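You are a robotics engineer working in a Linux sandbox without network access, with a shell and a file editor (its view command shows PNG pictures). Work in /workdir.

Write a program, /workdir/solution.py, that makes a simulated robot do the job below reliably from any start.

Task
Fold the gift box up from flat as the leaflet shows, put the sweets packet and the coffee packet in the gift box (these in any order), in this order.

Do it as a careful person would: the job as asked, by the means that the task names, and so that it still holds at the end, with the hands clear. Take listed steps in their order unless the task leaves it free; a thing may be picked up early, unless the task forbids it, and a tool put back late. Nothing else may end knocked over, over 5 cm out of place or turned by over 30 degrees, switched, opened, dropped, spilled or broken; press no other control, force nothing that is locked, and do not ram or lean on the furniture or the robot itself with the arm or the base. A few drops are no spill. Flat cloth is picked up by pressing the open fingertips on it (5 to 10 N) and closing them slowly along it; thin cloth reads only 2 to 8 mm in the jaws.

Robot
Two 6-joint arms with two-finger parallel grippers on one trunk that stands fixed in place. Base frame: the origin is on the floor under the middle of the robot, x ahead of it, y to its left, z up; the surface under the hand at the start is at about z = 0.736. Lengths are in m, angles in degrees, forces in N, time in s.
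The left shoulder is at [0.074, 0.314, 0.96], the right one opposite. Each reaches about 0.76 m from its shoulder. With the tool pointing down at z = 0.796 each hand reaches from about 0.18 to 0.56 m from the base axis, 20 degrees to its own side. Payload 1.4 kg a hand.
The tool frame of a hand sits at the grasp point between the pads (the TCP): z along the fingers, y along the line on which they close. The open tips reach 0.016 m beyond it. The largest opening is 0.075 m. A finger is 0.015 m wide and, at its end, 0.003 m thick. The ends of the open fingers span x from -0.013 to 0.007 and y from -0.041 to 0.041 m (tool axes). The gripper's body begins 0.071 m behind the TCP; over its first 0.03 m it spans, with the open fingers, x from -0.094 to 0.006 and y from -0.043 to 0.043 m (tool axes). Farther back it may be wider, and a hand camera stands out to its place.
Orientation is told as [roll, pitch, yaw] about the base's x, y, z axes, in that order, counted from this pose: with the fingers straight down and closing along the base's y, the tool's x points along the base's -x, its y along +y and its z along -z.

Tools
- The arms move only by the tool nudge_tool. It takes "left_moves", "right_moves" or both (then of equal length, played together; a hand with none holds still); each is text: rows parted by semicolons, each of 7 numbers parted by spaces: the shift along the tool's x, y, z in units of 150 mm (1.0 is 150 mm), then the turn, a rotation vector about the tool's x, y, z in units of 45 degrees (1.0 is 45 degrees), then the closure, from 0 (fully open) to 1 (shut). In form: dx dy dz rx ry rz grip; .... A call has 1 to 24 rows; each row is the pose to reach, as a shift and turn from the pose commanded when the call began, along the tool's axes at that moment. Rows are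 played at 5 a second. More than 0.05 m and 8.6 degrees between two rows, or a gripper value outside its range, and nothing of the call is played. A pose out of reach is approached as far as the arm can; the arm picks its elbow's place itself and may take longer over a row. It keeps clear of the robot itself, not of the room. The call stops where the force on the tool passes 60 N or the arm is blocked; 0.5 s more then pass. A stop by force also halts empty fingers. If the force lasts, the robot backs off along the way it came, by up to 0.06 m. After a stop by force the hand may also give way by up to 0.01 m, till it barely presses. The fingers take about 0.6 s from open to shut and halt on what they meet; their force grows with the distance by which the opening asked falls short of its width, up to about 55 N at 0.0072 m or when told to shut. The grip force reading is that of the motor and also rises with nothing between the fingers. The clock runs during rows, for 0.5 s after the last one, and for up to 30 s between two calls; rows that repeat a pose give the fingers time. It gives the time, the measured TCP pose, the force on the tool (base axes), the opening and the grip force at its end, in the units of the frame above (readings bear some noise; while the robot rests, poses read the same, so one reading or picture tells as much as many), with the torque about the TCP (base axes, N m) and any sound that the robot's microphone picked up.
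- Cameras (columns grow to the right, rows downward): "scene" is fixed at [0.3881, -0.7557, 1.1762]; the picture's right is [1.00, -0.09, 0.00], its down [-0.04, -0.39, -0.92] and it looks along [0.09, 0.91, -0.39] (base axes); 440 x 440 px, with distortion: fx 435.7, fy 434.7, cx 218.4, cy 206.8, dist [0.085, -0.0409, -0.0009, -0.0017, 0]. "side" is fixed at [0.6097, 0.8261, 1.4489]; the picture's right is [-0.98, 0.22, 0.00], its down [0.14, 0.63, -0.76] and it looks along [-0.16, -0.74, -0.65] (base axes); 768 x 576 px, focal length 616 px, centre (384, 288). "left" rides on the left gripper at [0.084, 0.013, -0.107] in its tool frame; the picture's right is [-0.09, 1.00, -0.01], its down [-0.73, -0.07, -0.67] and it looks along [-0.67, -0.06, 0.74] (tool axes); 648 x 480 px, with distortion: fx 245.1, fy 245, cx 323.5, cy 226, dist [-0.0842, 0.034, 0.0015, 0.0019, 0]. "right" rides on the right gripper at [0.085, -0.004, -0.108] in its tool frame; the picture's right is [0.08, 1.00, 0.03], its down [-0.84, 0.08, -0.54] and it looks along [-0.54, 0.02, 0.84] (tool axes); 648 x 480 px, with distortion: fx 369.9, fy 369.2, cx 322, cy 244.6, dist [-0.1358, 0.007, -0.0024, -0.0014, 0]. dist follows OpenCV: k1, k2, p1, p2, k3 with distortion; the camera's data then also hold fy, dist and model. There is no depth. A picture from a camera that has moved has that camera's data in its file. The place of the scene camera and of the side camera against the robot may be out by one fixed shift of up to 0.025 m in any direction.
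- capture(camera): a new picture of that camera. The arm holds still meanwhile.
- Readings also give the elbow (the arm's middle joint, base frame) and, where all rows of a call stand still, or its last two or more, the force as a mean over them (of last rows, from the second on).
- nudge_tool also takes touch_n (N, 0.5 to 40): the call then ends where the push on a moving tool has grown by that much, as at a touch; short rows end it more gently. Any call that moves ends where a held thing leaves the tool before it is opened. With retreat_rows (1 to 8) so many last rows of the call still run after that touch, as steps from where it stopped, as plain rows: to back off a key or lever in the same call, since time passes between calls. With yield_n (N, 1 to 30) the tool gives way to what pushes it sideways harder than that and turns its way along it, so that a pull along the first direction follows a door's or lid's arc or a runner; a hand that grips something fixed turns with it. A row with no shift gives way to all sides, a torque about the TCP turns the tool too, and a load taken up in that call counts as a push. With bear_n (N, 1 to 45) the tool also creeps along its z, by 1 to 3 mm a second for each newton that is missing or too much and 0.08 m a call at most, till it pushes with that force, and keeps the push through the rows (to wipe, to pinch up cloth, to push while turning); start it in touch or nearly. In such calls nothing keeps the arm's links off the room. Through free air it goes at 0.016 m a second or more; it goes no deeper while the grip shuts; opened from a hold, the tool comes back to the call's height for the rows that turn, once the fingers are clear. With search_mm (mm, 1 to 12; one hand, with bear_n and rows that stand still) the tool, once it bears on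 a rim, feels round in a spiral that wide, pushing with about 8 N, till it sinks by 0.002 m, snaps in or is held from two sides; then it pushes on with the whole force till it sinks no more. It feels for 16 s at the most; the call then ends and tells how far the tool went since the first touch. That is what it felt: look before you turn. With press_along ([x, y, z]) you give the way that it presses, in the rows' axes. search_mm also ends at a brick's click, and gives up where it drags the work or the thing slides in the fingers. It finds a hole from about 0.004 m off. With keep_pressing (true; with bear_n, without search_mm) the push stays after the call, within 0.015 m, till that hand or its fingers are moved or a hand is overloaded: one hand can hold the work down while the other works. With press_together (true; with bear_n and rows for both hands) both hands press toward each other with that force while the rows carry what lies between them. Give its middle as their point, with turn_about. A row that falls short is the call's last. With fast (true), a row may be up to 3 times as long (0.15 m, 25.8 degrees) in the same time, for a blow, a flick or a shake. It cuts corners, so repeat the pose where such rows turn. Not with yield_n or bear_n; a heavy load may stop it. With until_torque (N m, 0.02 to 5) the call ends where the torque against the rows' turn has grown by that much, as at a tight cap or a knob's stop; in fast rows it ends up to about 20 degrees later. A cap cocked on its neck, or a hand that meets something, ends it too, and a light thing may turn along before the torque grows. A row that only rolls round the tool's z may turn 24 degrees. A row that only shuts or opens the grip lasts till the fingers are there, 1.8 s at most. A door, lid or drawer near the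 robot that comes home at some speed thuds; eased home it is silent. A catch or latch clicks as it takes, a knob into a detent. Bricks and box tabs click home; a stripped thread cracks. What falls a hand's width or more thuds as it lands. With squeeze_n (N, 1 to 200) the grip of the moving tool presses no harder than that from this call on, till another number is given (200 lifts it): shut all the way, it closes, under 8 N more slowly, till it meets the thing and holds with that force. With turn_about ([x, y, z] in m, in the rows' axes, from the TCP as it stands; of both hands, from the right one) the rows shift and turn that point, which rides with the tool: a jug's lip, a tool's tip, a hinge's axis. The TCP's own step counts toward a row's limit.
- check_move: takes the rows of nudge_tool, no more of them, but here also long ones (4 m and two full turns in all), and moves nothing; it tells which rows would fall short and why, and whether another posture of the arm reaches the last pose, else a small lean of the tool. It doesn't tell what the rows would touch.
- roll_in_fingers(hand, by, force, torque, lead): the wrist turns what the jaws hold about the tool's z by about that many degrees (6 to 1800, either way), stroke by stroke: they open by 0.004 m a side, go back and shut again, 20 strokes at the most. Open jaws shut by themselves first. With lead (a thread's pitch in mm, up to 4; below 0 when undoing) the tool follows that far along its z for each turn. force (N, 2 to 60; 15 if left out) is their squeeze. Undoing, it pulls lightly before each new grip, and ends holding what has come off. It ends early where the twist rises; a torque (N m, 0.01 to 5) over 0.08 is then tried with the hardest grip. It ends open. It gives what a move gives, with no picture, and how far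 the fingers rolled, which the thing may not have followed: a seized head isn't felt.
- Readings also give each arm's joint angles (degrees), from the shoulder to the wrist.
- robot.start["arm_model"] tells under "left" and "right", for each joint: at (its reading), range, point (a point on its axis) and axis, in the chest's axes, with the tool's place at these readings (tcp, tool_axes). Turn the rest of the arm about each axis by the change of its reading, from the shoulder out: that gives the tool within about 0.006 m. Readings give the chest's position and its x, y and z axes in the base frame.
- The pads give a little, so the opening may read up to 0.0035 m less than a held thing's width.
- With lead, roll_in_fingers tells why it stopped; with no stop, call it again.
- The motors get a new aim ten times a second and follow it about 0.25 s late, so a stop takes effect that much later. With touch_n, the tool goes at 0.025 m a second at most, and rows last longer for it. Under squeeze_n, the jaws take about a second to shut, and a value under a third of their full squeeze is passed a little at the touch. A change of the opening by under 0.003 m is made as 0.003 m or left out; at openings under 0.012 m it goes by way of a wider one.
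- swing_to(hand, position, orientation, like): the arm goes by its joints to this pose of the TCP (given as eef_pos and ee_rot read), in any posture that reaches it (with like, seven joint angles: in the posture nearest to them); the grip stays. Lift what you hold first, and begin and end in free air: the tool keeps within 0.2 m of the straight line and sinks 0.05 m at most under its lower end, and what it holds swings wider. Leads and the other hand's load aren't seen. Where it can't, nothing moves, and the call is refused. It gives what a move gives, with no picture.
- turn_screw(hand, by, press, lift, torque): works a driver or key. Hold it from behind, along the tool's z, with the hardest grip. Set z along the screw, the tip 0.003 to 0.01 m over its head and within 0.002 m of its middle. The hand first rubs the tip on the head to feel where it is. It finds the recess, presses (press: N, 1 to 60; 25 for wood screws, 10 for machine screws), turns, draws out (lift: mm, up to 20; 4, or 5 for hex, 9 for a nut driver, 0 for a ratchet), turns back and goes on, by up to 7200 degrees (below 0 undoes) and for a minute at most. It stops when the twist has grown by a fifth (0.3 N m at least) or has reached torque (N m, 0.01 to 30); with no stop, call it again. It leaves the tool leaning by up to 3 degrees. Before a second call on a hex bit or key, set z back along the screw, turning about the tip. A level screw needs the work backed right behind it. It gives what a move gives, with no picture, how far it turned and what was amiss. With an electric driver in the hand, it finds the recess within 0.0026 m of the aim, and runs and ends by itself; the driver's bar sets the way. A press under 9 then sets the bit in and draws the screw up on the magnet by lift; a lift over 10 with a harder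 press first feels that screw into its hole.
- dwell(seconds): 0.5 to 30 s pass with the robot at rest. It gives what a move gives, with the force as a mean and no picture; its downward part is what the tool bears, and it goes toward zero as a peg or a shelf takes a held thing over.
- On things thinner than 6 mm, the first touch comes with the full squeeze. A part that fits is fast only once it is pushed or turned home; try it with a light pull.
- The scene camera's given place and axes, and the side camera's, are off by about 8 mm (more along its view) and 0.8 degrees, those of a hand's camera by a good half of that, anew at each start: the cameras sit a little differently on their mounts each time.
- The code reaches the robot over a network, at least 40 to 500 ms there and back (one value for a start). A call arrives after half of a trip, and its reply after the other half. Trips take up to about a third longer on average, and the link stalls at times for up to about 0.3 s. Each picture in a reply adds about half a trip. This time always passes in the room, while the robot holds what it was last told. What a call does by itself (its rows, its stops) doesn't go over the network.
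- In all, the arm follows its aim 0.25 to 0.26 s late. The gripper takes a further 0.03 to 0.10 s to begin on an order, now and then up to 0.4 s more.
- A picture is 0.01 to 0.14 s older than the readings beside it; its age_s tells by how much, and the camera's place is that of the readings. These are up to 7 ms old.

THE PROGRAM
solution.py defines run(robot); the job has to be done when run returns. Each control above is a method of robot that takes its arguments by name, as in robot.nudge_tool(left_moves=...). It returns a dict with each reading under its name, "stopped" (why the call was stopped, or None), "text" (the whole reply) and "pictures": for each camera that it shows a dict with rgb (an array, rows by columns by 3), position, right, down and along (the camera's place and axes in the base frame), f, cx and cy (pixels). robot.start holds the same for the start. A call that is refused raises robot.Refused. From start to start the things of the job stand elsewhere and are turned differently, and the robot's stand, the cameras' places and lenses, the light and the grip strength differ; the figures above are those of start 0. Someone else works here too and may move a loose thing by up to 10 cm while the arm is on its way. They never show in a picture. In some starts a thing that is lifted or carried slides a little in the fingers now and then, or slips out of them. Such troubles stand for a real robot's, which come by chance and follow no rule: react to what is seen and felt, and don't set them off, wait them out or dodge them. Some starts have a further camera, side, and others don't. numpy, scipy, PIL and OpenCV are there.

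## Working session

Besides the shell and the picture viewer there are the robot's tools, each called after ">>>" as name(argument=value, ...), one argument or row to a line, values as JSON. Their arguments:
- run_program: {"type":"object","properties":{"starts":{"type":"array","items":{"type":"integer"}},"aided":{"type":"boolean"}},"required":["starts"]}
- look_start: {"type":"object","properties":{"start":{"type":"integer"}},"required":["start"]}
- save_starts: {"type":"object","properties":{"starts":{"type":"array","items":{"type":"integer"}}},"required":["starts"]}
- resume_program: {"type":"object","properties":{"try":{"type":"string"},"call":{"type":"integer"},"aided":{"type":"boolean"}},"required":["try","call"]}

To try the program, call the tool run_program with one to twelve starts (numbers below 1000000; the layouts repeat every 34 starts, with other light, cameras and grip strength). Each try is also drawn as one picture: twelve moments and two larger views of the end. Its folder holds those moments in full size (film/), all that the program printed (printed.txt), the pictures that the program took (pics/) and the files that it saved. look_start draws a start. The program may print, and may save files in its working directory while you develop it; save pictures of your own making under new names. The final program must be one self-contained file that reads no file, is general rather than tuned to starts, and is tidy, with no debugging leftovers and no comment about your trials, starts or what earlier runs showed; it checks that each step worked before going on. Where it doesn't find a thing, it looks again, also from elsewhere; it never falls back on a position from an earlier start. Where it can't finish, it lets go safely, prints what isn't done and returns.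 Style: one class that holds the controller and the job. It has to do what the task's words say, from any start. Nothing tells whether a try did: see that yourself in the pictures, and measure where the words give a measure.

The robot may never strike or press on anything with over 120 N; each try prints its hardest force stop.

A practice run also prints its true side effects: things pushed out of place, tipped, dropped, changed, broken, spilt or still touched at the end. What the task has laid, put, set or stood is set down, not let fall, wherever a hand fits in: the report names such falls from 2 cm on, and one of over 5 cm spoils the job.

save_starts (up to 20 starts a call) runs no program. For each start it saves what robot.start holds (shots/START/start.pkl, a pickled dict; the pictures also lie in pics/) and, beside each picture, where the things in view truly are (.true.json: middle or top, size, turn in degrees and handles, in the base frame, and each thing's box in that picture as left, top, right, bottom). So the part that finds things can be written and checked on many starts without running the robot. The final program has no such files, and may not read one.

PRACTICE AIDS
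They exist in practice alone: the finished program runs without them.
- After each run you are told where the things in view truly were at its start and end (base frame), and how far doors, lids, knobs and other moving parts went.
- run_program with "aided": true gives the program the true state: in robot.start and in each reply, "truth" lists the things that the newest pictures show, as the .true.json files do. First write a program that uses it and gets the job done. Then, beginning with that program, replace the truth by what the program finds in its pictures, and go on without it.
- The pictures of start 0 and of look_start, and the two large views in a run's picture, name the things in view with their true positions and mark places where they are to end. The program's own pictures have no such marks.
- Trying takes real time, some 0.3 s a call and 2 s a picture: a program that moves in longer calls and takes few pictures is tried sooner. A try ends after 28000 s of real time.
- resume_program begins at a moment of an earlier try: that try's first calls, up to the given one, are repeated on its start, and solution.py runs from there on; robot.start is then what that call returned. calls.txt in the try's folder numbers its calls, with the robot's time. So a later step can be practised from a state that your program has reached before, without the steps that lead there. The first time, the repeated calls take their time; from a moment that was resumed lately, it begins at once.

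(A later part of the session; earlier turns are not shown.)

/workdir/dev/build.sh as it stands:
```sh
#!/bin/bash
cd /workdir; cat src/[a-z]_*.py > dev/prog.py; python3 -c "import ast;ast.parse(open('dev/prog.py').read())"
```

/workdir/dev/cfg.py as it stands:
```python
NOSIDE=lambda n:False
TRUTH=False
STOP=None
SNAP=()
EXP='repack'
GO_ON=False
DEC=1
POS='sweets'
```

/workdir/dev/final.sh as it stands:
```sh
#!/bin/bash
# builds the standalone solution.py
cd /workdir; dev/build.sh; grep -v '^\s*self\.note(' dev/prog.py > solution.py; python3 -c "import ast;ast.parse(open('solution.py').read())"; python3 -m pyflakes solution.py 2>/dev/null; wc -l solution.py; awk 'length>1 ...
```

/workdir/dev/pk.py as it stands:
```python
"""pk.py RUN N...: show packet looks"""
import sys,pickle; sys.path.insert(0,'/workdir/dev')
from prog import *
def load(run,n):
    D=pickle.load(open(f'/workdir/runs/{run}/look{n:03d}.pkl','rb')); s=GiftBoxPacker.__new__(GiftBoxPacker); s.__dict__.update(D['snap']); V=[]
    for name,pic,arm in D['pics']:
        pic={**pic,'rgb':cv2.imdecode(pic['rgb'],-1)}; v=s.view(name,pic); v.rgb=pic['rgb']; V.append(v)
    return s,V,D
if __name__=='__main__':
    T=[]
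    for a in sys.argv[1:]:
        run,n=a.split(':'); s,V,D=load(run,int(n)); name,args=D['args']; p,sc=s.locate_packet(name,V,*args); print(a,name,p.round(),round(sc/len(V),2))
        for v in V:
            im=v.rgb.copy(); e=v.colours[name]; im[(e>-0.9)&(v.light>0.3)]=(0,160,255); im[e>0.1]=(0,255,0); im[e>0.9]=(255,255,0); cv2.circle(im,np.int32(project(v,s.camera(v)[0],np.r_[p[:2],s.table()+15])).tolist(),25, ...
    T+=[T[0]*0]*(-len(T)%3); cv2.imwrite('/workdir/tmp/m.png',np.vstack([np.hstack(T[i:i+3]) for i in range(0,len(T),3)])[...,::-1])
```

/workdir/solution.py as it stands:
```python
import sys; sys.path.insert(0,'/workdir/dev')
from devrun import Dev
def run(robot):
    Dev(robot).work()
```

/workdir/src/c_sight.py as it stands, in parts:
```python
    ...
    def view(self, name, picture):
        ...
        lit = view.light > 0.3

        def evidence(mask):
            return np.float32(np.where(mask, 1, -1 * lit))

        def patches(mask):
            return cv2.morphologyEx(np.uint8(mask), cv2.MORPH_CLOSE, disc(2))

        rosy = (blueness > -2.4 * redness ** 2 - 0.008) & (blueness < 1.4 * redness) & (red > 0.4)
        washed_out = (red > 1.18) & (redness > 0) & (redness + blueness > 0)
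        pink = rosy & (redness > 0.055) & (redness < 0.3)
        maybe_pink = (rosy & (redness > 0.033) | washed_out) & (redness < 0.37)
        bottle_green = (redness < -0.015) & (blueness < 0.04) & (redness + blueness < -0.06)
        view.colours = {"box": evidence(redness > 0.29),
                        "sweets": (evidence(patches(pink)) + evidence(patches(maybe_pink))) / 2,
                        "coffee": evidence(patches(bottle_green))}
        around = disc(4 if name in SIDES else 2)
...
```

```bash
cd /workdir && cat src/d_setup.py src/f_job.py
```

```text
    # ---------------------------------------------------------------- looking

    def free_sides(self):
        return [side for side in SIDES if not self.holder or self.holder[0] != side]

    def lookout(self, side, x, y, turn, distance=200):
        """The way point from which a hand's camera sees a spot of the table beside the fingers."""
        spot, in_view = np.array([x, y, self.table()]), np.array([47 - 0.36 * distance, 0, distance])
        return key(spot, self.leaning(side, turn, [spot], in_view), OPEN, point=in_view)

    def withdraw(self, goals):
        """Takes the hands up and to places in free air, and mends aims that have gone astray."""
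        for side in goals:
            if carry(self.aim(side).pose, TIP)[2] < self.table() + 70:
                self.rise(side, 90)
        self.travel(goals)
        for side, goal in goals.items():
            if length(self.lag(side)) > 13:
                self.synchronise(side)
                self.move(side, goal, hold=1)

    def stand_aside(self, side):
        self.withdraw({side: self.lookout(side, 390, side * 260, across(side))})

    def take_views(self, turn=across, ahead=0, apart=110, distance=200):
        """Brings the free hands' cameras to bear on the box and takes pictures with all cameras."""
        x, y = np.clip(self.place()[:2], (340, -120), (470, 120))
        self.withdraw({side: self.lookout(side, x + ahead, y + side * apart, turn(side), distance)
                       for side in self.free_sides()})
        self.views = [self.capture(name) for name in self.fixed_cameras + self.free_sides()]

    def look(self, **viewpoint):
        """Brings the estimate of the box up to date; failing that, searches more widely from elsewhere."""
        self.take_views(**viewpoint)
        if self.fit_box(0.68):
            return
        for ahead, enough in ((-40, 0.62), (40, 0.5)):
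            self.take_views(lambda side: across(side, 10) if self.holder else facing(0, 10), ahead, 150)
            if self.fit_box(enough) if self.holder else self.fit_box(enough, 240, 88):
                return
            for crease in set(CREASES) - set(sum(self.doubts, ())):
                if self.angle(*crease) > 3:
                    self.doubt([crease], [self.angle(*crease)], range(0, 120, 4))
        raise RuntimeError("the box is not to be seen")

    def glance(self):
        """Checks, with the hands where they are, that the box still stands in its place."""
        self.views = [self.capture(name) for name in (*self.fixed_cameras, *SIDES)]
        self.fit_box(0.55)

    def fit_box(self, enough, *search, **options):
        """Fits the estimate to the newest views, and takes that back if too few rims bear it out."""
        before = self.state.copy(), self.covariance.copy(), self.doubts
        if self.locate_box(*search, **options) > enough:
            if self.holder:
                self.anchor = (self.place() - carry(self.tool(self.holder[0]), TIP))[:2]
            return True
        self.state, self.covariance, self.doubts = before
        return False

    def calibrate(self):
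        """Finds the blank, and learns from it how the cameras and the joint readings are off."""
        for side in SIDES:
            self.synchronise(side)
        self.assume("box", (420, 0, 0), (100, 100, 30))
        self.views = [self.view(name, self.robot.start["pictures"][name]) for name in self.fixed_cameras]
        for ahead, apart in ((0, 130), (-60, 200), (60, 200)):
            self.state[SLOT["box"]] = self.match_box(self.views, 260, 90)[0]
            self.take_views(lambda side: facing(0, 10), ahead, apart)
            if self.fit_box(0.55, aligning=True):
                break
        else:
            raise RuntimeError("the flat box is not to be seen")
        self.look(turn=lambda side: facing(-side * 45, 28), ahead=50, apart=70, distance=130)
        self.look(turn=lambda side: rot(-side * 30 * X) @ facing(0), ahead=-40, apart=110, distance=140)
        self.look(turn=lambda side: facing(-side * 60), apart=130, distance=110)

    def find_packet(self, name, afresh=False):
        """Finds a packet in the newest views, or else by looking over the table, where fewer views will do."""
        lookouts = ((None, None, 0.28), (430, 290, 0.24), (300, 250, 0.2), (520, 200, 0.17), (220, 340, 0.12),
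                    (400, 200, 0.12))
        for x, y, enough in lookouts[afresh:]:
            if x:
                turn = facing(0, self.grasp_pitch(x) - 10)
                self.withdraw({side: self.lookout(side, x, side * y, turn) for side in SIDES})
                self.views = [self.capture(camera) for camera in (*self.fixed_cameras, *SIDES)]
            places = [self.locate_packet(name, self.views, (410, side * 300, 0), 305) for side in SIDES]
            place, score = max(places, key=lambda found: found[1])
            if score > enough * len(self.views):
                self.packets[name] = place
                return
        raise RuntimeError(f"the {name} packet is not to be seen")

    def seen_in_box(self, name):
        """Tells whether the hands' newest views show the top of a packet inside the folded box."""
        if len(self.locked) < 2:
            return False
        top = np.array(list(product((-0.5, 0.5), (-0.5, 0.5), [1]))) * PACKETS[name] + CARD * Z
        place, score = self.match([view for view in self.views if view.name in SIDES], name, [top],
                                  self.place(), 90, 90, cell=2)
        x, y, _ = carry(inverse(self.on_table(self.place())), place)
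        self.note(f"inbox {name} {score:.2f} {x:.0f} {y:.0f}", LEFT)
        if score < 0.38 or abs(x) > WALL_CREASE - 15 or abs(y) > END_CREASE - 20:
            return False
        self.packets[name] = place
        return True

    def look_round(self):
        """Brings the box and both packets up to date."""
        self.look()
        self.packed = set(filter(self.seen_in_box, PACKETS))
        for name in PACKETS:
            if name not in self.packed:
                self.find_packet(name)

    def note_table_edge(self):
        """Where no edge shows, the table reaches almost as near to the robot as the things that lie on it."""
        corners = carry(self.on_table(self.place()), np.vstack([panel.corners for panel in PANELS.values()]))
        resting = np.vstack([corners, *self.packets.values()])
        nearest = np.min(resting[:, 0] + 0.18 * np.abs(resting[:, 1]))
        clearness, x, slope = self.locate_table_edge(230, max(250, nearest + 80))
        self.table_edge = x + 60 * abs(slope) + 3 if clearness > 0.27 else nearest + 30

    # ---------------------------------------------------------------- making room

    def drag(self, side, start, end, press=0):
        """Brings the shut fingertips down at one place and draws them to another."""
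        turn = self.leaning(side, facing(-side * 60, 15), [start, start + 55 * Z, end])
        self.withdraw({side: key(end + 80 * Z, turn, 0)})
        self.move(side, key(start + 55 * Z, turn), free=True)
        self.move(side, key(start, turn), key(start, turn, force=-press * Z), key(end, turn, force=-press * Z),
                  step=10, hold=1)
        self.note("dragged", side)
        self.move(side, key(end - self.lag(side), turn), key(end + 10 * unit(start - end) + 20 * Z, turn))

    def shift_blank(self):
        """Slides the blank toward its station by a press on its middle or, if the fingers slip, by an edge."""
        before = self.place()
        side = LEFT if before[1] > 0 else RIGHT
        self.stand_aside(-side)
        goal = self.station(side * max(60, self.sideways()))
        start, end = (carry(self.on_table(place), CARD * Z) for place in (before, goal))
        self.drag(side, start, end + 30 * unit(end - start), press=10)
        self.state[SLOT["box"][:2]] = (before + goal)[:2] / 2
        self.look()
        if length(self.place() - before) < 15:
            behind = np.copysign(1, (start - end) @ rot(before[2] * Z) @ X)
            stroke = (behind * 85, side * 195, 0), (-behind * 15, side * 185, 0)
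            self.stand_aside(-side)
            self.drag(side, *carry(self.on_table(self.place()), stroke), press=6)
            self.look()

    def station(self, y=0, reserve=70):
        """The place at which the box is worked on: within easy reach, its floor on the table."""
        return np.array([np.clip(self.table_edge + reserve, 390, 380 + reserve), y, 0])

    def sideways(self):
        """The farther out the box has to stay, the nearer it is drawn to the hand that raises a wall."""
        return 50 + 1.7 * (self.station()[0] - 390)

    def clear_of_work(self):
        """How far to the side a packet must keep from the middle to be out of the hands' way."""
        return max(315, 255 + self.sideways())

    def distance_aside(self, name, place):
        """How far a packet's nearest corner lies to the side of a place."""
        corners = np.array(list(product((-0.5, 0.5), repeat=3))) * PACKETS[name]
        return np.abs(carry(inverse(self.on_table(place)) @ self.on_table(self.packets[name]), corners)[:, 1]).min()

    def put_aside(self, name, side):
        """Sets the held packet down out of the hands' way and within easy reach."""
        start = self.packets[name]
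        spot = np.array([max(390, self.table_edge + 130), side * (self.clear_of_work() + 53), 0])
        corner = np.array([spot[0], *start[1:]] if start[0] > spot[0] else [start[0] + 25, spot[1], start[2]])
        self.bring(name, side, [(start, 10), (corner, 10), (spot, 10)])
        self.set_down(name, side, spot, 0)
        self.look_under_hand(name, side)

    # ---------------------------------------------------------------- the packets

    @staticmethod
    def grasp_pitch(x):
        """Close to the robot's stand, the hand has to lean the other way to keep its camera clear of it."""
        return np.interp(x, (215, 345), (-20, 20))

    def grasp(self, side, place):
        """A way point with the jaws astride a packet, if the hand reaches one; turns the place to match.

        A packet that lies partly under the robot's stand is taken by its outer end.
        """
        bearing = np.arctan2(*(place - self.arms[side].points[0])[1::-1]) / RAD
        place[2] = (place[2] - bearing + 90) % 180 - 90 + bearing
        outward = np.clip(218 - place[0], 0, 34) * cos(place[2])
        spot = carry(self.on_table(place), (outward, 0, 9))
        for pitch in self.grasp_pitch(place[0]) + (0, -10, -20, 10):
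            way_point = key(spot, facing(place[2], pitch), OPEN)
            if self.reaches(side, way_point, raised(way_point, 80)):
                return way_point
        return None

    @staticmethod
    def hovering(grasp, height):
        """A way point over a grasp, far enough out for the hand's camera to see past the robot's stand."""
        return changed(grasp, pose=pose((max(0, 250 - grasp.pose[0, 3]), 0, height)) @ grasp.pose)

    def pull_nearer(self, name, side):
        """Hooks the shut fingers behind a packet and draws it toward the shoulder."""
        place = self.packets[name]
        way = (self.arms[side].points[0] - place) * (1, 1, 0)
        depth = np.abs(rot(-place[2] * Z) @ unit(way)) @ PACKETS[name] / 2
        behind = np.r_[place[:2], self.table() + 14] - unit(way) * (depth + 18)
        self.drag(side, behind, behind + unit(way) * (length(way) - 420))

    def look_under_hand(self, name, side):
        """Finds a packet anew with the camera of the hand over it; tells how far it was from its place."""
        self.state[SLOT["play", side]] = 0
        before = self.packets[name]
        self.packets[name], score = self.locate_packet(name, [self.capture(side)], before, 40)
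        if score < 0.28:
            self.find_packet(name, afresh=True)
            return np.inf
        return length((self.packets[name] - before)[:2])

    def close_gently(self, name, side):
        """Shuts the jaws on a packet until they hold it firmly enough, or it begins to give.

        Even a small order moves them by a whole stride, which can crush a light carton. So they
        feel their way: they open again after each such stride, and end a millimetre narrower each time.
        """
        narrowest, reopening, stride, touch = 1.12 * PACKETS[name][1], 2 * JAW_STRIDE - 1, JAW_STRIDE, 0
        for _ in range(300):
            before = self.width(side)
            if before < narrowest + 1.5 or abs(stride) < 0.2:
                change = max(JAW_STRIDE, round(narrowest + reopening - before))
            else:
                change = -np.clip(before - narrowest - 0.9, 1.1, JAW_STRIDE)
            if all(self.creep_jaws(side, before + change) > (1 if touch else 2) for _ in range(2)):
                touch = max(touch, self.width(side))
                if self.squeeze(side) > self.firmness[name] or self.width(side) < touch - 1.2:
                    return
            elif self.width(side) < touch - 1.2:
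                touch = 0
            self.note("stride", side)
            narrowest, stride = min(narrowest, self.width(side)), before - self.width(side)
            if change < -1.9:
                reopening = JAW_STRIDE if stride > JAW_STRIDE + 0.5 else 2 * JAW_STRIDE - 1
            if narrowest < 0.8 * min(PACKETS[name]):
                break
        raise RuntimeError(f"the {name} packet is not in the jaws")

    def pick_up(self, name):
        """Takes hold of a packet, and tells with which hand."""
        for looks in range(7):
            side = LEFT if self.packets[name][1] > 0 else RIGHT
            grasp = self.grasp(side, self.packets[name])
            self.stand_aside(-side)
            if not grasp:
                if looks:
                    self.pull_nearer(name, side)
                self.find_packet(name, afresh=True)
                continue
            self.withdraw({side: self.lookout(side, 400, self.packets[name][1], facing(0, 10))})
            self.travel({side: self.hovering(grasp, 65)})
            if self.look_under_hand(name, side) < 15 and self.grasp(side, self.packets[name]):
                break
        else:
            raise RuntimeError(f"the {name} packet cannot be reached")
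        grasp = self.grasp(side, self.packets[name])
        self.travel({side: raised(grasp, 55)})
        self.move(side, raised(grasp, 36), free=True)
        self.move(side, raised(grasp, 10), step=8, hold=1)
        self.note('lowered', side)
        if self.lag(side)[2] < -7:
            raise RuntimeError(f"a finger came down on the {name} packet")
        self.move(side, grasp, step=8)
        self.close_gently(name, side)
        self.note("gripped", side)
        self.carried = inverse(self.on_table(self.packets[name])) @ grasp.pose
        return side

    def bring(self, name, side, stops, **options):
        """Carries the held packet through places, each at its height over the table."""
        self.move(side, *(self.aim(side, pose=pose(height * Z) @ self.on_table(place) @ self.carried)
                          for place, height in stops), **options)
        self.packets[name] = np.array(stops[-1][0], float)
        self.note("brought", side)
        if self.squeeze(side) < 0.8:
            self.firmness[name] = FIRMER_GRIP
            raise RuntimeError(f"the {name} packet has slipped out")

    def set_down(self, name, side, place, height):
        """Lowers the held packet and lets go of it; if it has tipped in the jaws, it is first rocked flat."""
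        self.bring(name, side, [(place, height - 4)], step=5, hold=1)
        if self.lag(side)[2] < -11:
            along = 14 * rot(place[2] * Z) @ X
            self.bring(name, side, [(place + way * along, height - 4) for way in (1, -1, 1, 0)], step=5, hold=1)
        self.note("set down", side)
        self.carried = None
        self.grip(side, min(OPEN, self.width(side) + 16))
        self.rise(side, 75)
        self.grip(side, OPEN)

    def side_of_box(self, name):
        return LEFT if carry(inverse(self.on_table(self.place())), self.packets[name])[1] > 0 else RIGHT

    def replace_box(self, side, detour):
        """Takes the folded box back to its station; a detour to one side pushes away what lies against it there."""
        self.hold(side, NEAR if self.place()[0] > self.station()[0] - 35 else FAR, detour)
        self.release()
        self.look_round()

    def pack(self, name):
        """Lays a packet across the free half of the box, or aside if the hand leans too far to fit in."""
        half = -self.side_of_box(*self.packed) if self.packed else self.side_of_box(name)
        crowded = self.distance_aside(name, self.place()) < END_CREASE + 38
        if crowded or length(self.place() - self.station()) > 60:
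            self.replace_box(half, crowded * self.side_of_box(name) * 80)
            return
        side = self.pick_up(name)
        if self.grasp_pitch(self.packets[name][0]) < 10:
            self.put_aside(name, side)
            return

        def along_box(y):
            return np.r_[carry(self.on_table(self.place()), y * Y)[:2], self.place()[2]]

        self.glance()
        beside, clear = along_box(side * 190), WALL_HEIGHT + 32
        self.bring(name, side, [(np.r_[beside[0], self.packets[name][1:]], 10), (beside, 10), (beside, clear)])
        self.bring(name, side, [(along_box(half * 45), clear)], free=True)
        self.glance()
        self.bring(name, side, [(along_box(half * 45), clear), (along_box(half * 45), 12)], step=12)
        self.set_down(name, side, along_box(half * 45), CARD)
        self.look_round()

    # ---------------------------------------------------------------- the job

    def let_go(self):
        """Opens both hands and takes them up and apart, whatever they were doing.

        A carried packet is lowered first, and the hand that holds the box goes last.
        """
        order = sorted(SIDES, key=lambda side: side not in self.free_sides())
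        carrying = self.carried is not None
        self.holder = self.carried = None
        for side in order * 2:
            tool = self.tool(side)
            tip, turn = carry(tool, TIP), tool[:3, :3]
            if carrying and self.squeeze(side) > 1.5:
                tip[2] = self.table() + 9
            opening, missing = min(OPEN, self.width(side) + 24), self.table() + 95 - tip[2]
            above = tip + missing * Z
            if missing > 15:
                try:
                    self.move(side, key(tip, turn), *[key(tip, turn, opening)] * 4, key(above, turn),
                              key(above + 50 * side * Y * (side * tip[1] < 250), turn), step=15, squeeze_n=200)
                except RuntimeError as trouble:
                    print(f"While letting go: {trouble}")
        for side in SIDES:
            self.synchronise(side)
        for crease in filter(lambda name: name[0] in ("wall", "ear") and self.angle(*name) > 20, PANELS):
            self.doubt([crease], [self.angle(*crease)], range(0, 130, 3))

    def achieve(self, goal, done, action, tries=4):
        """Repeats an action until its goal is seen to be reached."""
        for _ in range(tries):
            if done():
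                return
            try:
                action()
            except RuntimeError as trouble:
                print(f"Setback with {goal}: {trouble}")
                self.let_go()
                self.look_round()
        if not done():
            raise RuntimeError(f"{goal} did not succeed")

    def prepare(self):
        self.calibrate()
        self.look_round()
        self.note_table_edge()

    def make_room(self):
        for name in PACKETS:
            self.achieve(f"putting the {name} aside",
                         lambda: self.distance_aside(name, self.station()) >= self.clear_of_work(),
                         lambda: self.put_aside(name, self.pick_up(name)))
        self.look()

    def raise_walls(self):
        self.achieve("raising the long walls", lambda: all(map(self.stands, WALLS)), self.raise_wall, 30)
        self.achieve("creasing the near wall", lambda: self.angle("wall", NEAR) > 80, lambda: self.push_wall_over(NEAR))

    def fold_ears(self, *sides):
        for wall, side in ((FAR, LEFT), (NEAR, LEFT), (NEAR, RIGHT), (FAR, RIGHT)):
            if side in (sides or SIDES):
                self.achieve(f"folding the {WALL_NAME[wall]} {SIDE_NAME[side]} ear",
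                             lambda: self.angle("ear", wall, side) > 72, lambda: self.fold_ear(wall, side))

    def fold_ends(self):
        for side in (RIGHT, LEFT):
            self.clicks = 0
            self.achieve(f"locking the {SIDE_NAME[side]} end", lambda: side in self.locked, lambda: self.lock_end(side))
        self.release()

    def pack_packets(self):
        self.achieve("packing the packets", lambda: len(self.packed) == len(PACKETS),
                     lambda: self.pack(next(name for name in PACKETS if name not in self.packed)), 10)

    def work(self):
        steps = [self.prepare, self.make_room, self.raise_walls, self.fold_ears, self.fold_ends, self.pack_packets]
        try:
            while steps:
                steps[0]()
                steps.pop(0)
            print("The box is folded and both packets are in it.")
        except RuntimeError as trouble:
            self.let_go()
            print(f"Stopped: {trouble}. Not done: " + ", ".join(step.__name__.replace("_", " ") for step in steps))


def run(robot):
    GiftBoxPacker(robot).work()
```

```bash
cd /workdir && cat src/e_fold.py; cat dev/inbox.py; cat dev/ev.py
```

```text
    # ---------------------------------------------------------------- the long walls

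    def at(self, place, turn, opening=None, force=(0, 0, 0), point=TIP):
        """A way point given in the box frame."""
        box = self.on_table(self.place())
        return key(carry(box, place), box[:3, :3] @ turn, opening, box[:3, :3] @ force, point)

    def prying(self, side, wall, roll, width=68, effort=0):
        """A way point with one fingertip on the floor and the other rolled up with the wall's edge."""
        return self.at((wall * (WALL_CREASE + WALL_HEIGHT - width), side * 45, CARD),
                       rot(-wall * roll * Y) @ across(side, 0), 45, (-wall * 14 * effort, 0, -36 - 20 * effort),
                       fingertip(-side * wall, width))

    def land_beside_edge(self, side, wall, margin, tilt):
        """Sets one fingertip on the table against a flat wall's edge, and then the other on the floor."""
        edge = WALL_CREASE + WALL_HEIGHT * cos(self.angle("wall", wall))

        def beside(gap, lean, push, press):
            return self.at((wall * (edge + gap), side * 45, 0), rot(wall * lean * Y) @ across(side, 0), OPEN,
                           (-wall * push, 0, -press), fingertip(side * wall, OPEN))

        landed = beside(margin, 6, 0, 3)
        self.travel({side: raised(landed, 70)})
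        self.move(side, raised(landed, 10), step=10, free=True)
        self.move(side, landed, beside(-3, 6, 2, 3), step=4, hold=1)
        self.note("slid", side)
        self.move(side, changed(beside(0, tilt, 0, 35), point=TIP), step=4, force_step=6, hold=1)
        self.note("tilt", side)

    def break_crease(self, side, wall):
        """Lifts a flat wall a little: one finger pins the floor, the other bears on the edge and rolls up."""
        margin, tilt, effort = PRIES[sum(self.slips.values()) % len(PRIES)]
        before = self.angle("wall", wall)
        self.slips[side] += 1
        self.land_beside_edge(side, wall, margin, tilt)
        self.doubt([("wall", wall)], [15], range(0, 60, 2))
        self.move(side, self.aim(side, opening=45), hold=3, squeeze_n=16)
        self.note("pre", side)
        rolls = [self.prying(side, wall, roll, self.width(side), effort)
                 for roll in np.r_[0:10:2, np.linspace(10, 30, int(8 + 18 * effort))]]
        self.move(side, *rolls[:3], force_step=6)
        self.note("sq", side)
        self.move(side, *rolls[3:], hold=15, squeeze_n=19 + 6 * effort)
        self.note("roll", side)
        self.move(side, changed(self.prying(side, wall, 16, self.width(side)), force=-15 * Z), force_step=6)
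        self.grip(side, OPEN)
        self.move(side, raised(self.aim(side), 3), force_step=8)
        self.look()
        if self.angle("wall", wall) > before + 3:
            self.slips[side] -= 1

    @staticmethod
    def wall_span(angle, depth):
        """The opening at which the jaws just hold a wall; below 82 degrees it lies slantwise in them."""
        slant = np.maximum(0, 82 - angle)
        return CARD / cos(slant) + depth * tan(slant)

    def astride(self, side, wall, angle, depth=26, slack=(0, 0), lowest=None, press=0):
        """A way point with the jaws round a wall's edge: shut, or with slack outside and inside it."""
        lean = rot(wall * (90 - max(angle, 82)) * Y)
        turn = lean @ across(side)
        width = min(OPEN, self.wall_span(angle, depth) + sum(slack))
        crease = wall * WALL_CREASE, side * 60, CARD / 2
        edge = crease + rot(wall * (90 - angle) * Y) @ (wall * CARD / 2, 0, WALL_HEIGHT)
        place = edge + lean @ (wall * (slack[0] - width / 2), 0, -depth)
        if lowest is not None:
            place += lean[:, 2] * (lowest - place[2] + np.abs(turn[2, :2]) @ (6, width / 2 + 3.3)) / lean[2, 2]
        return self.at(place, turn, width if any(slack) else 0, -press * Z)

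    def wedge_up(self, side, wall):
        """Shuts the jaws on a slanting wall, which sets it upright, and creases it beyond that."""
        angle = self.angle("wall", wall)
        depth = min(30, WALL_HEIGHT * sin(angle) - 2)
        around = self.astride(side, wall, angle, depth, (12, 15), lowest=1)
        self.travel({side: raised(around, 70)})
        self.doubt([("wall", wall)], [60], range(0, 110, 3))
        self.move(side, raised(around, 9), step=12, free=True)
        self.move(side, around, self.astride(side, wall, angle, depth, (-4, 28), lowest=1), step=5, hold=2)
        self.note("down", side)
        self.state[SLOT["box"]] -= 3 * wall * rot(self.place()[2] * Z) @ X
        self.move(side, self.astride(side, wall, angle, depth, lowest=1), hold=4, squeeze_n=30)
        self.note("sq", side)
        angles = np.arange(angle, 82, 0.25)
        rows = np.cumsum(np.maximum(-np.gradient(self.wall_span(angles, depth)) / 2, 0.25 / 4))
        self.move(side, *(self.astride(side, wall, passed, depth)
                          for passed in np.interp(np.arange(1, rows[-1] + 1), rows, angles)), hold=2)
        self.note("up", side)
        self.move(side, *(self.astride(side, wall, passed, depth, press=5) for passed in np.linspace(82, 114, 7)),
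                  hold=14, squeeze_n=60)
        self.note("114", side)
        if not 1 < self.width(side) < 8:
            self.slips[side] += 1
            raise RuntimeError("the wall has slipped out of the jaws")
        self.move(side, *(self.astride(side, wall, passed, depth) for passed in np.linspace(110, 88, 5)))
        for_other_wall = self.station(side * self.sideways(), 105 if wall == FAR else 70)
        self.draw_box(side, wall, self.station() if self.stands(-wall) else for_other_wall, depth)
        self.note("drawn", side)
        self.grip(side, 40)
        self.look()

    def draw_box(self, side, wall, goal, depth=26):
        """Draws the box to a place by the wall in the jaws; it is turned near the robot."""
        start = self.place()
        turning = abs(sin(start[2]))
        midway = goal[0] - 30 * turning, goal[1] + (side * 100 - goal[1]) * turning, start[2]
        path = []
        for place in np.linspace(midway, goal, 2 + int(abs(start[2]) / 8)):
            self.state[SLOT["box"]] = place
            path.append(self.astride(side, wall, 88, depth))
        self.move(side, *path, step=15)

    def stands(self, wall):
        return self.angle("wall", wall) > 42

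    def turn_frame_round(self):
        """The blank is the same from both ends, so its frame may be taken either way round."""
        self.state[SLOT["box"][2]] -= np.copysign(180, self.place()[2])
        for wall, angle in [(wall, self.angle("wall", -wall)) for wall in WALLS]:
            self.assume(("wall", wall), angle, 1)

    def strain(self, side, wall):
        """How awkward it is for a hand to raise a wall where the blank lies now."""
        ends = [self.prying(side, wall, roll) for roll in (-6, 32)]
        ends += [self.astride(side, wall, angle, 14) for angle in (15, 118)]
        if self.stands(wall) or not self.reaches(side, *ends):
            return np.inf
        spot = ends[0].pose[:2, 3]
        stretch = abs(length(spot - self.arms[side].points[0, :2]) - 380)
        too_near = max(0, max(290, self.table_edge + 10 + 0.18 * abs(spot[1])) - spot[0])
        begun = self.angle("wall", wall) > 6
        return stretch + 4 * too_near + 1.5 * abs(self.place()[2]) + 45 * self.slips[side] - 200 * begun

    def raise_wall(self):
        """Takes the handiest of the long walls a step further."""
        options = []
        for turned in (True, False):
            self.turn_frame_round()
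            options += [(self.strain(side, wall), turned, side, wall) for side, wall in product(SIDES, WALLS)]
        strain, turned, side, wall = min(options)
        if np.isinf(strain) or self.place()[0] < min(self.table_edge + 40, self.station()[0] - 25):
            self.shift_blank()
            return
        if turned:
            self.turn_frame_round()
        self.note(f"{WALL_NAME[wall]} {strain:.0f} {turned}", side)
        self.stand_aside(-side)
        if self.angle("wall", wall) < np.interp(sum(self.slips.values()), (1, 2, 16), (11, 18, 11)):
            self.break_crease(side, wall)
        else:
            self.wedge_up(side, wall)

    def hold(self, side, wall, y=0):
        """Has one hand hold the box down at its station by a wall, which it keeps upright."""
        if self.holder != (side, wall):
            self.release()
            angle = self.angle("wall", wall)
            around = self.astride(side, wall, angle, slack=(14, 18))
            self.travel({side: raised(around, 55)})
            self.doubt([("wall", wall)], [88], range(30, 120, 3))
            self.move(side, around, free=True)
            self.move(side, self.astride(side, wall, angle), hold=4, squeeze_n=50)
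            self.move(side, *(self.astride(side, wall, passed) for passed in np.linspace(angle, 88, 8)))
            self.note("pinched", side)
            self.holder = side, wall
        elif length(self.place() - self.station(y)) < 15 and self.width(side) > 1:
            return
        if not 1 < self.width(side) < 8:
            raise RuntimeError("the wall is not in the jaws")
        self.draw_box(side, wall, self.station(y))
        self.move(side, self.astride(side, wall, 88, press=8), hold=1)
        self.look()

    def follow_holder(self):
        """The held box has moved as far as the hand that holds it."""
        self.state[SLOT["box"][:2]] = self.anchor + carry(self.tool(self.holder[0]), TIP)[:2]

    def push(self, side, *way_points, **options):
        """Works on the held box, while the holding arm braces itself."""
        braced = self.aim(-side, force=-way_points[-1].force * (0.8, 0.8, 0) - 10 * Z)
        self.move_both({side: way_points, -side: [self.aim(-side)] * (len(way_points) - 1) + [braced]}, **options)
        self.follow_holder()

    def release(self):
        if self.holder:
            self.hold(*self.holder)
            (side, wall), self.holder = self.holder, None
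            self.doubt([("wall", wall)], [80], range(30, 120, 3))
            self.move(side, self.aim(side, opening=38, force=0 * Z), hold=2)
            self.look()

    def push_wall_over(self, wall):
        """Folds a wall far inward, so that it springs back no farther than upright."""
        self.hold(RIGHT, -wall)

        def behind(angle, push=0, clear=0):
            x, z = (WALL_HEIGHT * cos(angle) + 7, 44) if angle < 90 else (47 * cos(angle), 47 * sin(angle))
            force = push * np.array([-wall * sin(angle), 0, cos(angle)])
            return self.at((wall * (WALL_CREASE + x + clear), 50, CARD + z), across(LEFT), 0, force)

        start = self.angle("wall", wall)
        self.travel({LEFT: raised(behind(start, clear=12), 50)})
        self.doubt([("wall", wall)], [86], range(30, 120, 3))
        for side in SIDES:
            self.doubt([("ear", wall, side)], [-10], range(-51, 6, 3))
        self.move(LEFT, behind(start, clear=12), free=True)
        self.push(LEFT, behind(start), behind(95, 3), step=6)
        for push in np.linspace(4, 18, 12):
            x, _, z = carry(inverse(self.on_table(self.place())) @ self.tool(LEFT), TIP)
            reached = np.arctan2(z - CARD, wall * x - WALL_CREASE) / RAD
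            self.note(f"at{reached:.0f} f{push:.0f}", LEFT)
            if reached > (145 if start < 72 else 149):
                break
            self.push(LEFT, behind(max(reached + 8, 100), push), step=5, force_step=2)
        self.push(LEFT, self.aim(LEFT), hold=15)
        self.note("over", LEFT)
        self.push(LEFT, *(behind(angle, 1) for angle in np.linspace(140, 80, 6)), behind(80, clear=8))
        self.look()

    # ---------------------------------------------------------------- the ears and the ends

    def fold_ear(self, wall, side):
        """Pushes an ear far round, so that it springs back to stand across the box's end."""
        self.hold(-side, wall)
        lean = rot(wall * (90 - max(75, self.angle("wall", wall))) * Y)

        def behind(angle):
            offset = lean @ rot(side * wall * angle * Z) @ (wall * (5 + 8 * abs(sin(angle))), side * 40, 38)
            return self.at((wall * WALL_CREASE, side * EAR_CREASE, CARD / 2) + offset, across(side, 22), 0)

        start = self.angle("ear", wall, side) - 25
        self.travel({side: raised(behind(start), 50)})
        self.doubt([("ear", wall, side)], [88], range(-51, 130, 3))
        self.move(side, behind(start), free=True)
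        self.move(side, *(behind(angle) for angle in np.linspace(start, 155, 18)), hold=18)
        self.note("ear", side)
        self.move(side, *(behind(angle) for angle in range(145, 55, -15)))
        self.look()

    def at_end(self, side, out, height, lean, opening=0, force=(0, 0), finger=1):
        """A way point for the outer (1) or inner (-1) fingertip, the hand leaning out over the end."""
        return self.at((3 * max(0, lean - 45) - 8, side * out, height), rot(-side * lean * X) @ facing(0), opening,
                       (0, side * force[0], force[1]), fingertip(side * finger, opening))

    def doubt_end(self, side):
        shapes = (0, 0), (20, 25), (20, 55), (18, 82), (55, 10), (55, 35), (50, 60), (90, 5)
        self.doubt([(part, side) for part in ("outer", "top", "inner")], (90, 75, 103),
                   [(outer, *shape) for outer in range(0, 71, 5) for shape in shapes] + [(85, 75, 103), (90, 75, 103)])

    def raise_end(self, side, bent):
        """Tips the box to get a finger under its end flap, and pushes the outer wall upright.

        A straight flap is first swung up by its end, until it stays raised enough to reach the outer wall.
        """
        held, under = self.aim(-side), 160 if bent else 215
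        self.travel({side: self.at_end(side, 280, 90, 55)})
        self.move_both({-side: [raised(held, 35)], side: [self.at_end(side, 255, 12, 55)]}, free=True)
        self.follow_holder()
        self.move(side, self.at_end(side, under, 6, 55), step=12)
        self.move_both({-side: [held], side: [self.at_end(side, under - 10, 28, 55)]}, step=8)
        self.note("lift", side)
        if not bent:
            self.push(side, *(self.at_end(side, *spot, 55) for spot in ((185, 60), (152, 82), (128, 88))),
                      step=10, hold=10)
            self.note("swung", side)
            self.push(side, *(self.at_end(side, *spot, 55) for spot in ((165, 72), (195, 40), (160, 17))), step=12)
            self.note("back", side)
        self.push(side, self.at_end(side, 146, 29, 55), self.at_end(side, 130, 41, 55),
                  self.at_end(side, END_CREASE, 44, 55, force=(-3, 0)), step=8, hold=15)
        self.note("upright", side)

    def rolling(self, side, bend):
        """A way point with one finger on the inner wall, bent over so far, and one backing the outer wall."""
        out = END_CREASE - END_TOP * sin(bend / 2) - 41 * sin(bend) + CARD * cos(bend)
        height = CARD / 2 + END_HEIGHT + END_TOP * cos(bend / 2) + 41 * cos(bend) + CARD * sin(bend)
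        lean = np.interp(bend, (0, 90, 130), (45, 25, 0))
        return self.at_end(side, out, height, lean, (117 - out) / cos(lean),
                           (-2.5 * cos(bend), -2.5 * sin(bend)), finger=-1)

    def roll_straight_end(self, side):
        self.push(side, self.at_end(side, 118, 60, 50), self.at_end(side, 120, 97, 45), step=10)
        self.push(side, *(self.rolling(side, bend) for bend in np.arange(0, 136, 3.75)), hold=4)

    def roll_sprung_end(self, side):
        """One finger stands the outer wall up, the other plunges down close to it, which bends the top crease most."""
        self.travel({side: self.at_end(side, 185, 100, 45, 60)})
        self.move(side, self.at_end(side, 180, 22, 45, 60), free=True)
        self.push(side, self.at_end(side, 140, 28, 45, 60), self.at_end(side, END_CREASE, 42, 40, 48, (-3, 0)), step=10)
        plunge = (END_CREASE, 50, 38, 33, (-3, 0)), (109, 35, 20, 28, (-2, -5)), (111, 20, 0, 28, (0, -3))
        self.push(side, *(self.at_end(side, *stage) for stage in plunge), step=4, turn_step=3, hold=3)

    def roll_end_over(self, side):
        """Stands the outer wall up and rolls the inner wall over the ears, also if it was bent before."""
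        lying = self.angle("outer", side) < 25
        bent = self.angle("top", side) + self.angle("inner", side) > 60
        if lying:
            self.fold_ears(side)
        self.hold(-side, FAR, -side * 50)
        self.doubt_end(side)
        if lying or not bent:
            self.raise_end(side, bent)
        if not (lying and bent):
            (self.roll_sprung_end if bent else self.roll_straight_end)(side)
            self.note("rolled", side)
            self.push(side, self.at_end(side, 114, 14, 0, 36, (0, -3)), step=4, hold=6)
            self.note("deep", side)
            if self.width(side) > 44:
                raise RuntimeError("the inner wall has jammed")
            self.seat_tabs(side)
        self.look()

    def seat_tabs(self, side):
        """Shuts the jaws slowly while they stroke down the double wall, so that its tabs catch in their slots."""
        def astride(height, opening, push=0):
            return self.at_end(side, 107 + opening / 2, height, 0, opening, (0, -push))

        self.move(side, *(self.at_end(side, 114, 12, 0, opening, (0, -2)) for opening in np.linspace(33, 13.2, 7)),
                  hold=2)
        self.note("narrow", side)
        for delay in (2, 3, 1) * 3:
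            if self.clicks:
                break
            self.move(side, astride(26, 13.2, -4), step=8, hold=2)
            self.note("top", side)
            stroke = enumerate(np.linspace((24, -2), (10, 3), 5))
            self.move(side, *(astride(height, 13.2 if row < delay else 9.3, push) for row, (height, push) in stroke),
                      hold=3, squeeze_n=16)
            self.note("stroke", side)
            self.move(side, astride(14, 9.3), astride(14, 13.2), hold=2, squeeze_n=200)
        self.move(side, astride(14, 26), hold=2)

    def press_end_home(self, side):
        """Presses on a rolled end's top, the fingertips staggered across its inner edge, until the tabs click."""
        tops = [self.at((0, side * (END_CREASE - inset), END_HEIGHT + 4), facing(side * 35), 11) for inset in (8, 12)]
        self.withdraw({side: raised(tops[0], 25)})
        landed = False
        for top, press in zip(tops, (19, 15)):
            self.move(side, raised(top, 8), free=True)
            self.move(side, top, changed(top, force=-press * Z), force_step=2.5, hold=8)
            self.note("press", side)
            landed |= self.lag(side)[2] < 20
            self.move(side, top, raised(top, 8), force_step=6)
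        if landed and self.clicks:
            self.note_locked(side)
        else:
            self.doubt_end(side)
        self.look()

    def stays_rolled(self, side):
        return self.clicks or self.angle("outer", side) > 75

    def lock_end(self, side):
        self.achieve(f"rolling the {SIDE_NAME[side]} end over", lambda: self.stays_rolled(side),
                     lambda: self.roll_end_over(side), 6)
        self.hold(-side, FAR, -side * 50)
        self.press_end_home(side)
        if self.stays_rolled(side) and not self.clicks:
            self.withdraw({side: self.at_end(side, 122, 85, 0, 35)})
            self.doubt_end(side)
            self.move(side, self.at_end(side, 120, 20, 0, 35), step=8)
            self.seat_tabs(side)
            self.look()

import sys,glob,re; sys.path.insert(0,'/workdir/dev')
from pk import *
R=[]
for f in sorted(glob.glob('/workdir/runs/*/log.txt')):
    run=f.split('/')[-2]; t=open(f).read()
    if 'inbox sweets' not in t: continue
    L=[(m[1],float(m[2])>0.5) for m in re.finditer(r'look(\d+) .*\n.*inbox sweets ([-\d.]+)',t)][-1:]+[(m[1],False) for m in re.finditer(r'look(\d+) .*\n== \d+ packing',t)][:1]
    if run[:3]=='139': L.append((53,True))
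    for n,true in L:
        try: s,V,D=load(run,int(n))
        except Exception: continue
        s.views=V; o=[]; s.note=lambda t,_:o.append(t); s.locked={1,-1}; s.seen_in_box('sweets'); R.append((true,float(o[0].split()[2]),o[0].split()[3:],run,V))
R.sort(key=lambda r:r[:2]); print([r[1] for r in R if not r[0]]); print([(r[1],r[2][0]) for r in R if r[0]])
T=[]
for r in [r for r in R if r[0]][:3]+[r for r in R if not r[0]][-1:]:
    for v in r[4][-2:]:
        im=v.rgb.copy(); e=v.colours['sweets']; im[(e>-0.9)&(v.light>0.3)]=(0,160,255); im[e>0.9]=(255,255,0); T+=[cv2.resize(i[:340,120:520],(300,255)) for i in(v.rgb,im)]
cv2.imwrite('/workdir/tmp/m.png',np.vstack([np.hstack(T[i:i+4]) for i in range(0,len(T),4)])[...,::-1])
"""ev.py NAME: packet mask on recorded looks"""
import sys,glob,re,pickle; sys.path.insert(0,'/workdir/dev')
from pk import *
name=sys.argv[1]; seen=set(); O={}
for d in sorted(glob.glob('/workdir/runs/*/look009.pkl'))[::-1]:
    run=d.split('/')[-2]
    if run[:3] in('124','123'): continue
    for l in open(f'/workdir/runs/{run}/log.txt'):
        m=re.match(r'(find|under)(\d+) '+name+r' \[(.*?)\] .*err\[(.*?)\]',l)
        if m and (run[4:],m[1]) not in seen:
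            seen.add((run[4:],m[1])); true=np.array(eval(m[3]))-eval(m[4])
            try:
                R=[]
                for n in range(int(m[2])-(m[1]=='find'),int(m[2])+1):
                    s,V,D=load(run,n); p,sc=s.locate_packet(name,V,*D['args'][1]); R.append((round(sc/len(V),2),int(length((p-eval(m[3]))[:2])),int((p[2]-true[2]+90)%180-90),f'{run}:{n}'))
            except Exception as e: continue
            O[run[9:]+m[1][0]]=sorted(R)[::-1]
if name=='sweets':
  for n in range(6,18,2):
    s,V,D=load('132_start154',n); p,sc=s.locate_packet(name,V,*D['args'][1]); q,s1=s.locate_packet(name,V[2:3],(382,135,161),40); print(np.int32(p),round(sc/len(V),2),np.int32(q),round(s1,2),end='; ')
F=[v for k,v in O.items() if k[-1]=='f']; U=[v for k,v in O.items() if k[-1]=='u']
print('\nfind',len(F),sorted(v[0] for v in F)[:5],'false',sorted(v[1][::3] for v in F if v[1][1]>60)[-5:],'\nunder',len(U),sorted(v[0] for v in U)[:5],'shift',sorted(v[0][1] for v in U+F)[-6:],'yaw',sorted(abs(v[0][2]) for v in U)[-6:])
```

```bash
cd /workdir && sed -i 's/-2.4 \* redness \*\* 2 - 0.008/-2.4 * redness ** 2 - 0.016/' src/c_sight.py && dev/build.sh && (time python3 dev/inbox.py) 2>&1 | tail -8 && (time python3 dev/ev.py sweets) 2>&1 | tail -8
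```

```text
[-0.47, -0.47, -0.39, -0.38, -0.36, -0.34, -0.34, -0.33, -0.33, -0.33, -0.31, -0.3, -0.3, -0.29, -0.28, -0.28, -0.27, -0.27, -0.27, -0.26, -0.26, -0.26, -0.25, -0.25, -0.24, -0.18, -0.18, -0.12]
[(0.68, '33'), (0.86, '22'), (0.99, '22'), (1.0, '30'), (1.02, '-4'), (1.1, '-16'), (1.23, '2'), (1.24, '1'), (1.28, '1'), (1.28, '4'), (1.29, '3'), (1.29, '-2'), (1.3, '1'), (1.31, '-2'), (1.31, '0'), (1.32, '-4'), (1.32, '-2'), (1.35, '7'), (1.4, '3'), (1.4, '-8'), (1.41, '-2'), (1.41, '2'), (1.43, '8'), (1.46, '2'), (1.47, '-3'), (1.48, '2'), (1.5, '-4'), (1.55, '-6')]

real	0m16.073s
user	0m13.967s
sys	0m1.997s
[375 137 -18] 0.53 [373 137 164] 0.18; [373 141 -19] 0.37 [363 148 161] 0.38; [372 135 -19] 0.49 [366 137 161] 0.29; [374 136 -15] 0.32 [369 122 241] 0.08; [371 136 -19] 0.36 [403 190 145] 0.11; [374 136 -19] 0.56 [364 139 161] 0.34; 
find 44 [(0.28, 5, 17, '057_start62:6'), (0.31, 1, 0, '063_start9:6'), (0.34, 3, 1, '065_start16:6'), (0.35, 0, 0, '065_start43:10'), (0.36, 0, -4, '052_start19:6')] false [(0.12, '122_start99:7'), (0.13, '112_start22:7'), (0.14, '122_start90:7'), (0.22, '117_start63:7'), (0.26, '122_start97:7')] 
under 43 [(0.07, 390, -76, '052_start31:14'), (0.47, 0, 0, '063_start1:40'), (0.56, 2, 0, '057_start55:10'), (0.6, 0, -1, '127_start142:10'), (0.64, 1, 0, '063_start9:10')] shift [5, 5, 11, 11, 12, 390] yaw [1, 2, 2, 5, 6, 76]

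real	0m49.399s
user	0m49.156s
sys	0m0.608s
```

View /workdir/tmp/m.png

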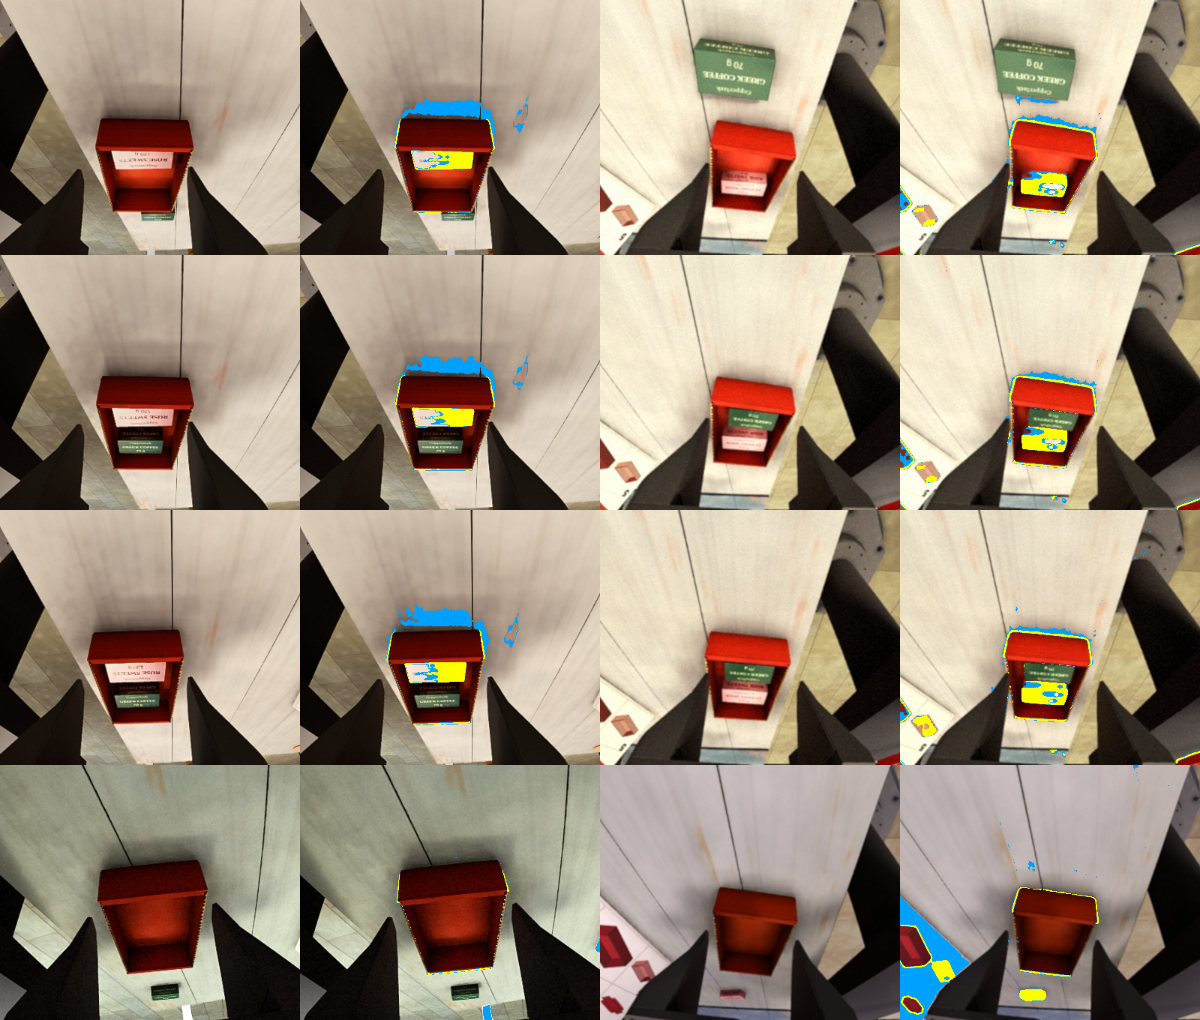

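```bash
cd /workdir && sed -i 's/redness \*\* 2 - 0.016/redness ** 2 - 0.01/' src/c_sight.py && sed -i "s/^EXP=.*/EXP=None/" dev/cfg.py && dev/final.sh && cp solution.py tmp/cand_140.py && grep -n "note(" solution.py | head; grep -n "truth\|open(" solution.py | head
```

```text
1611 solution.py
```

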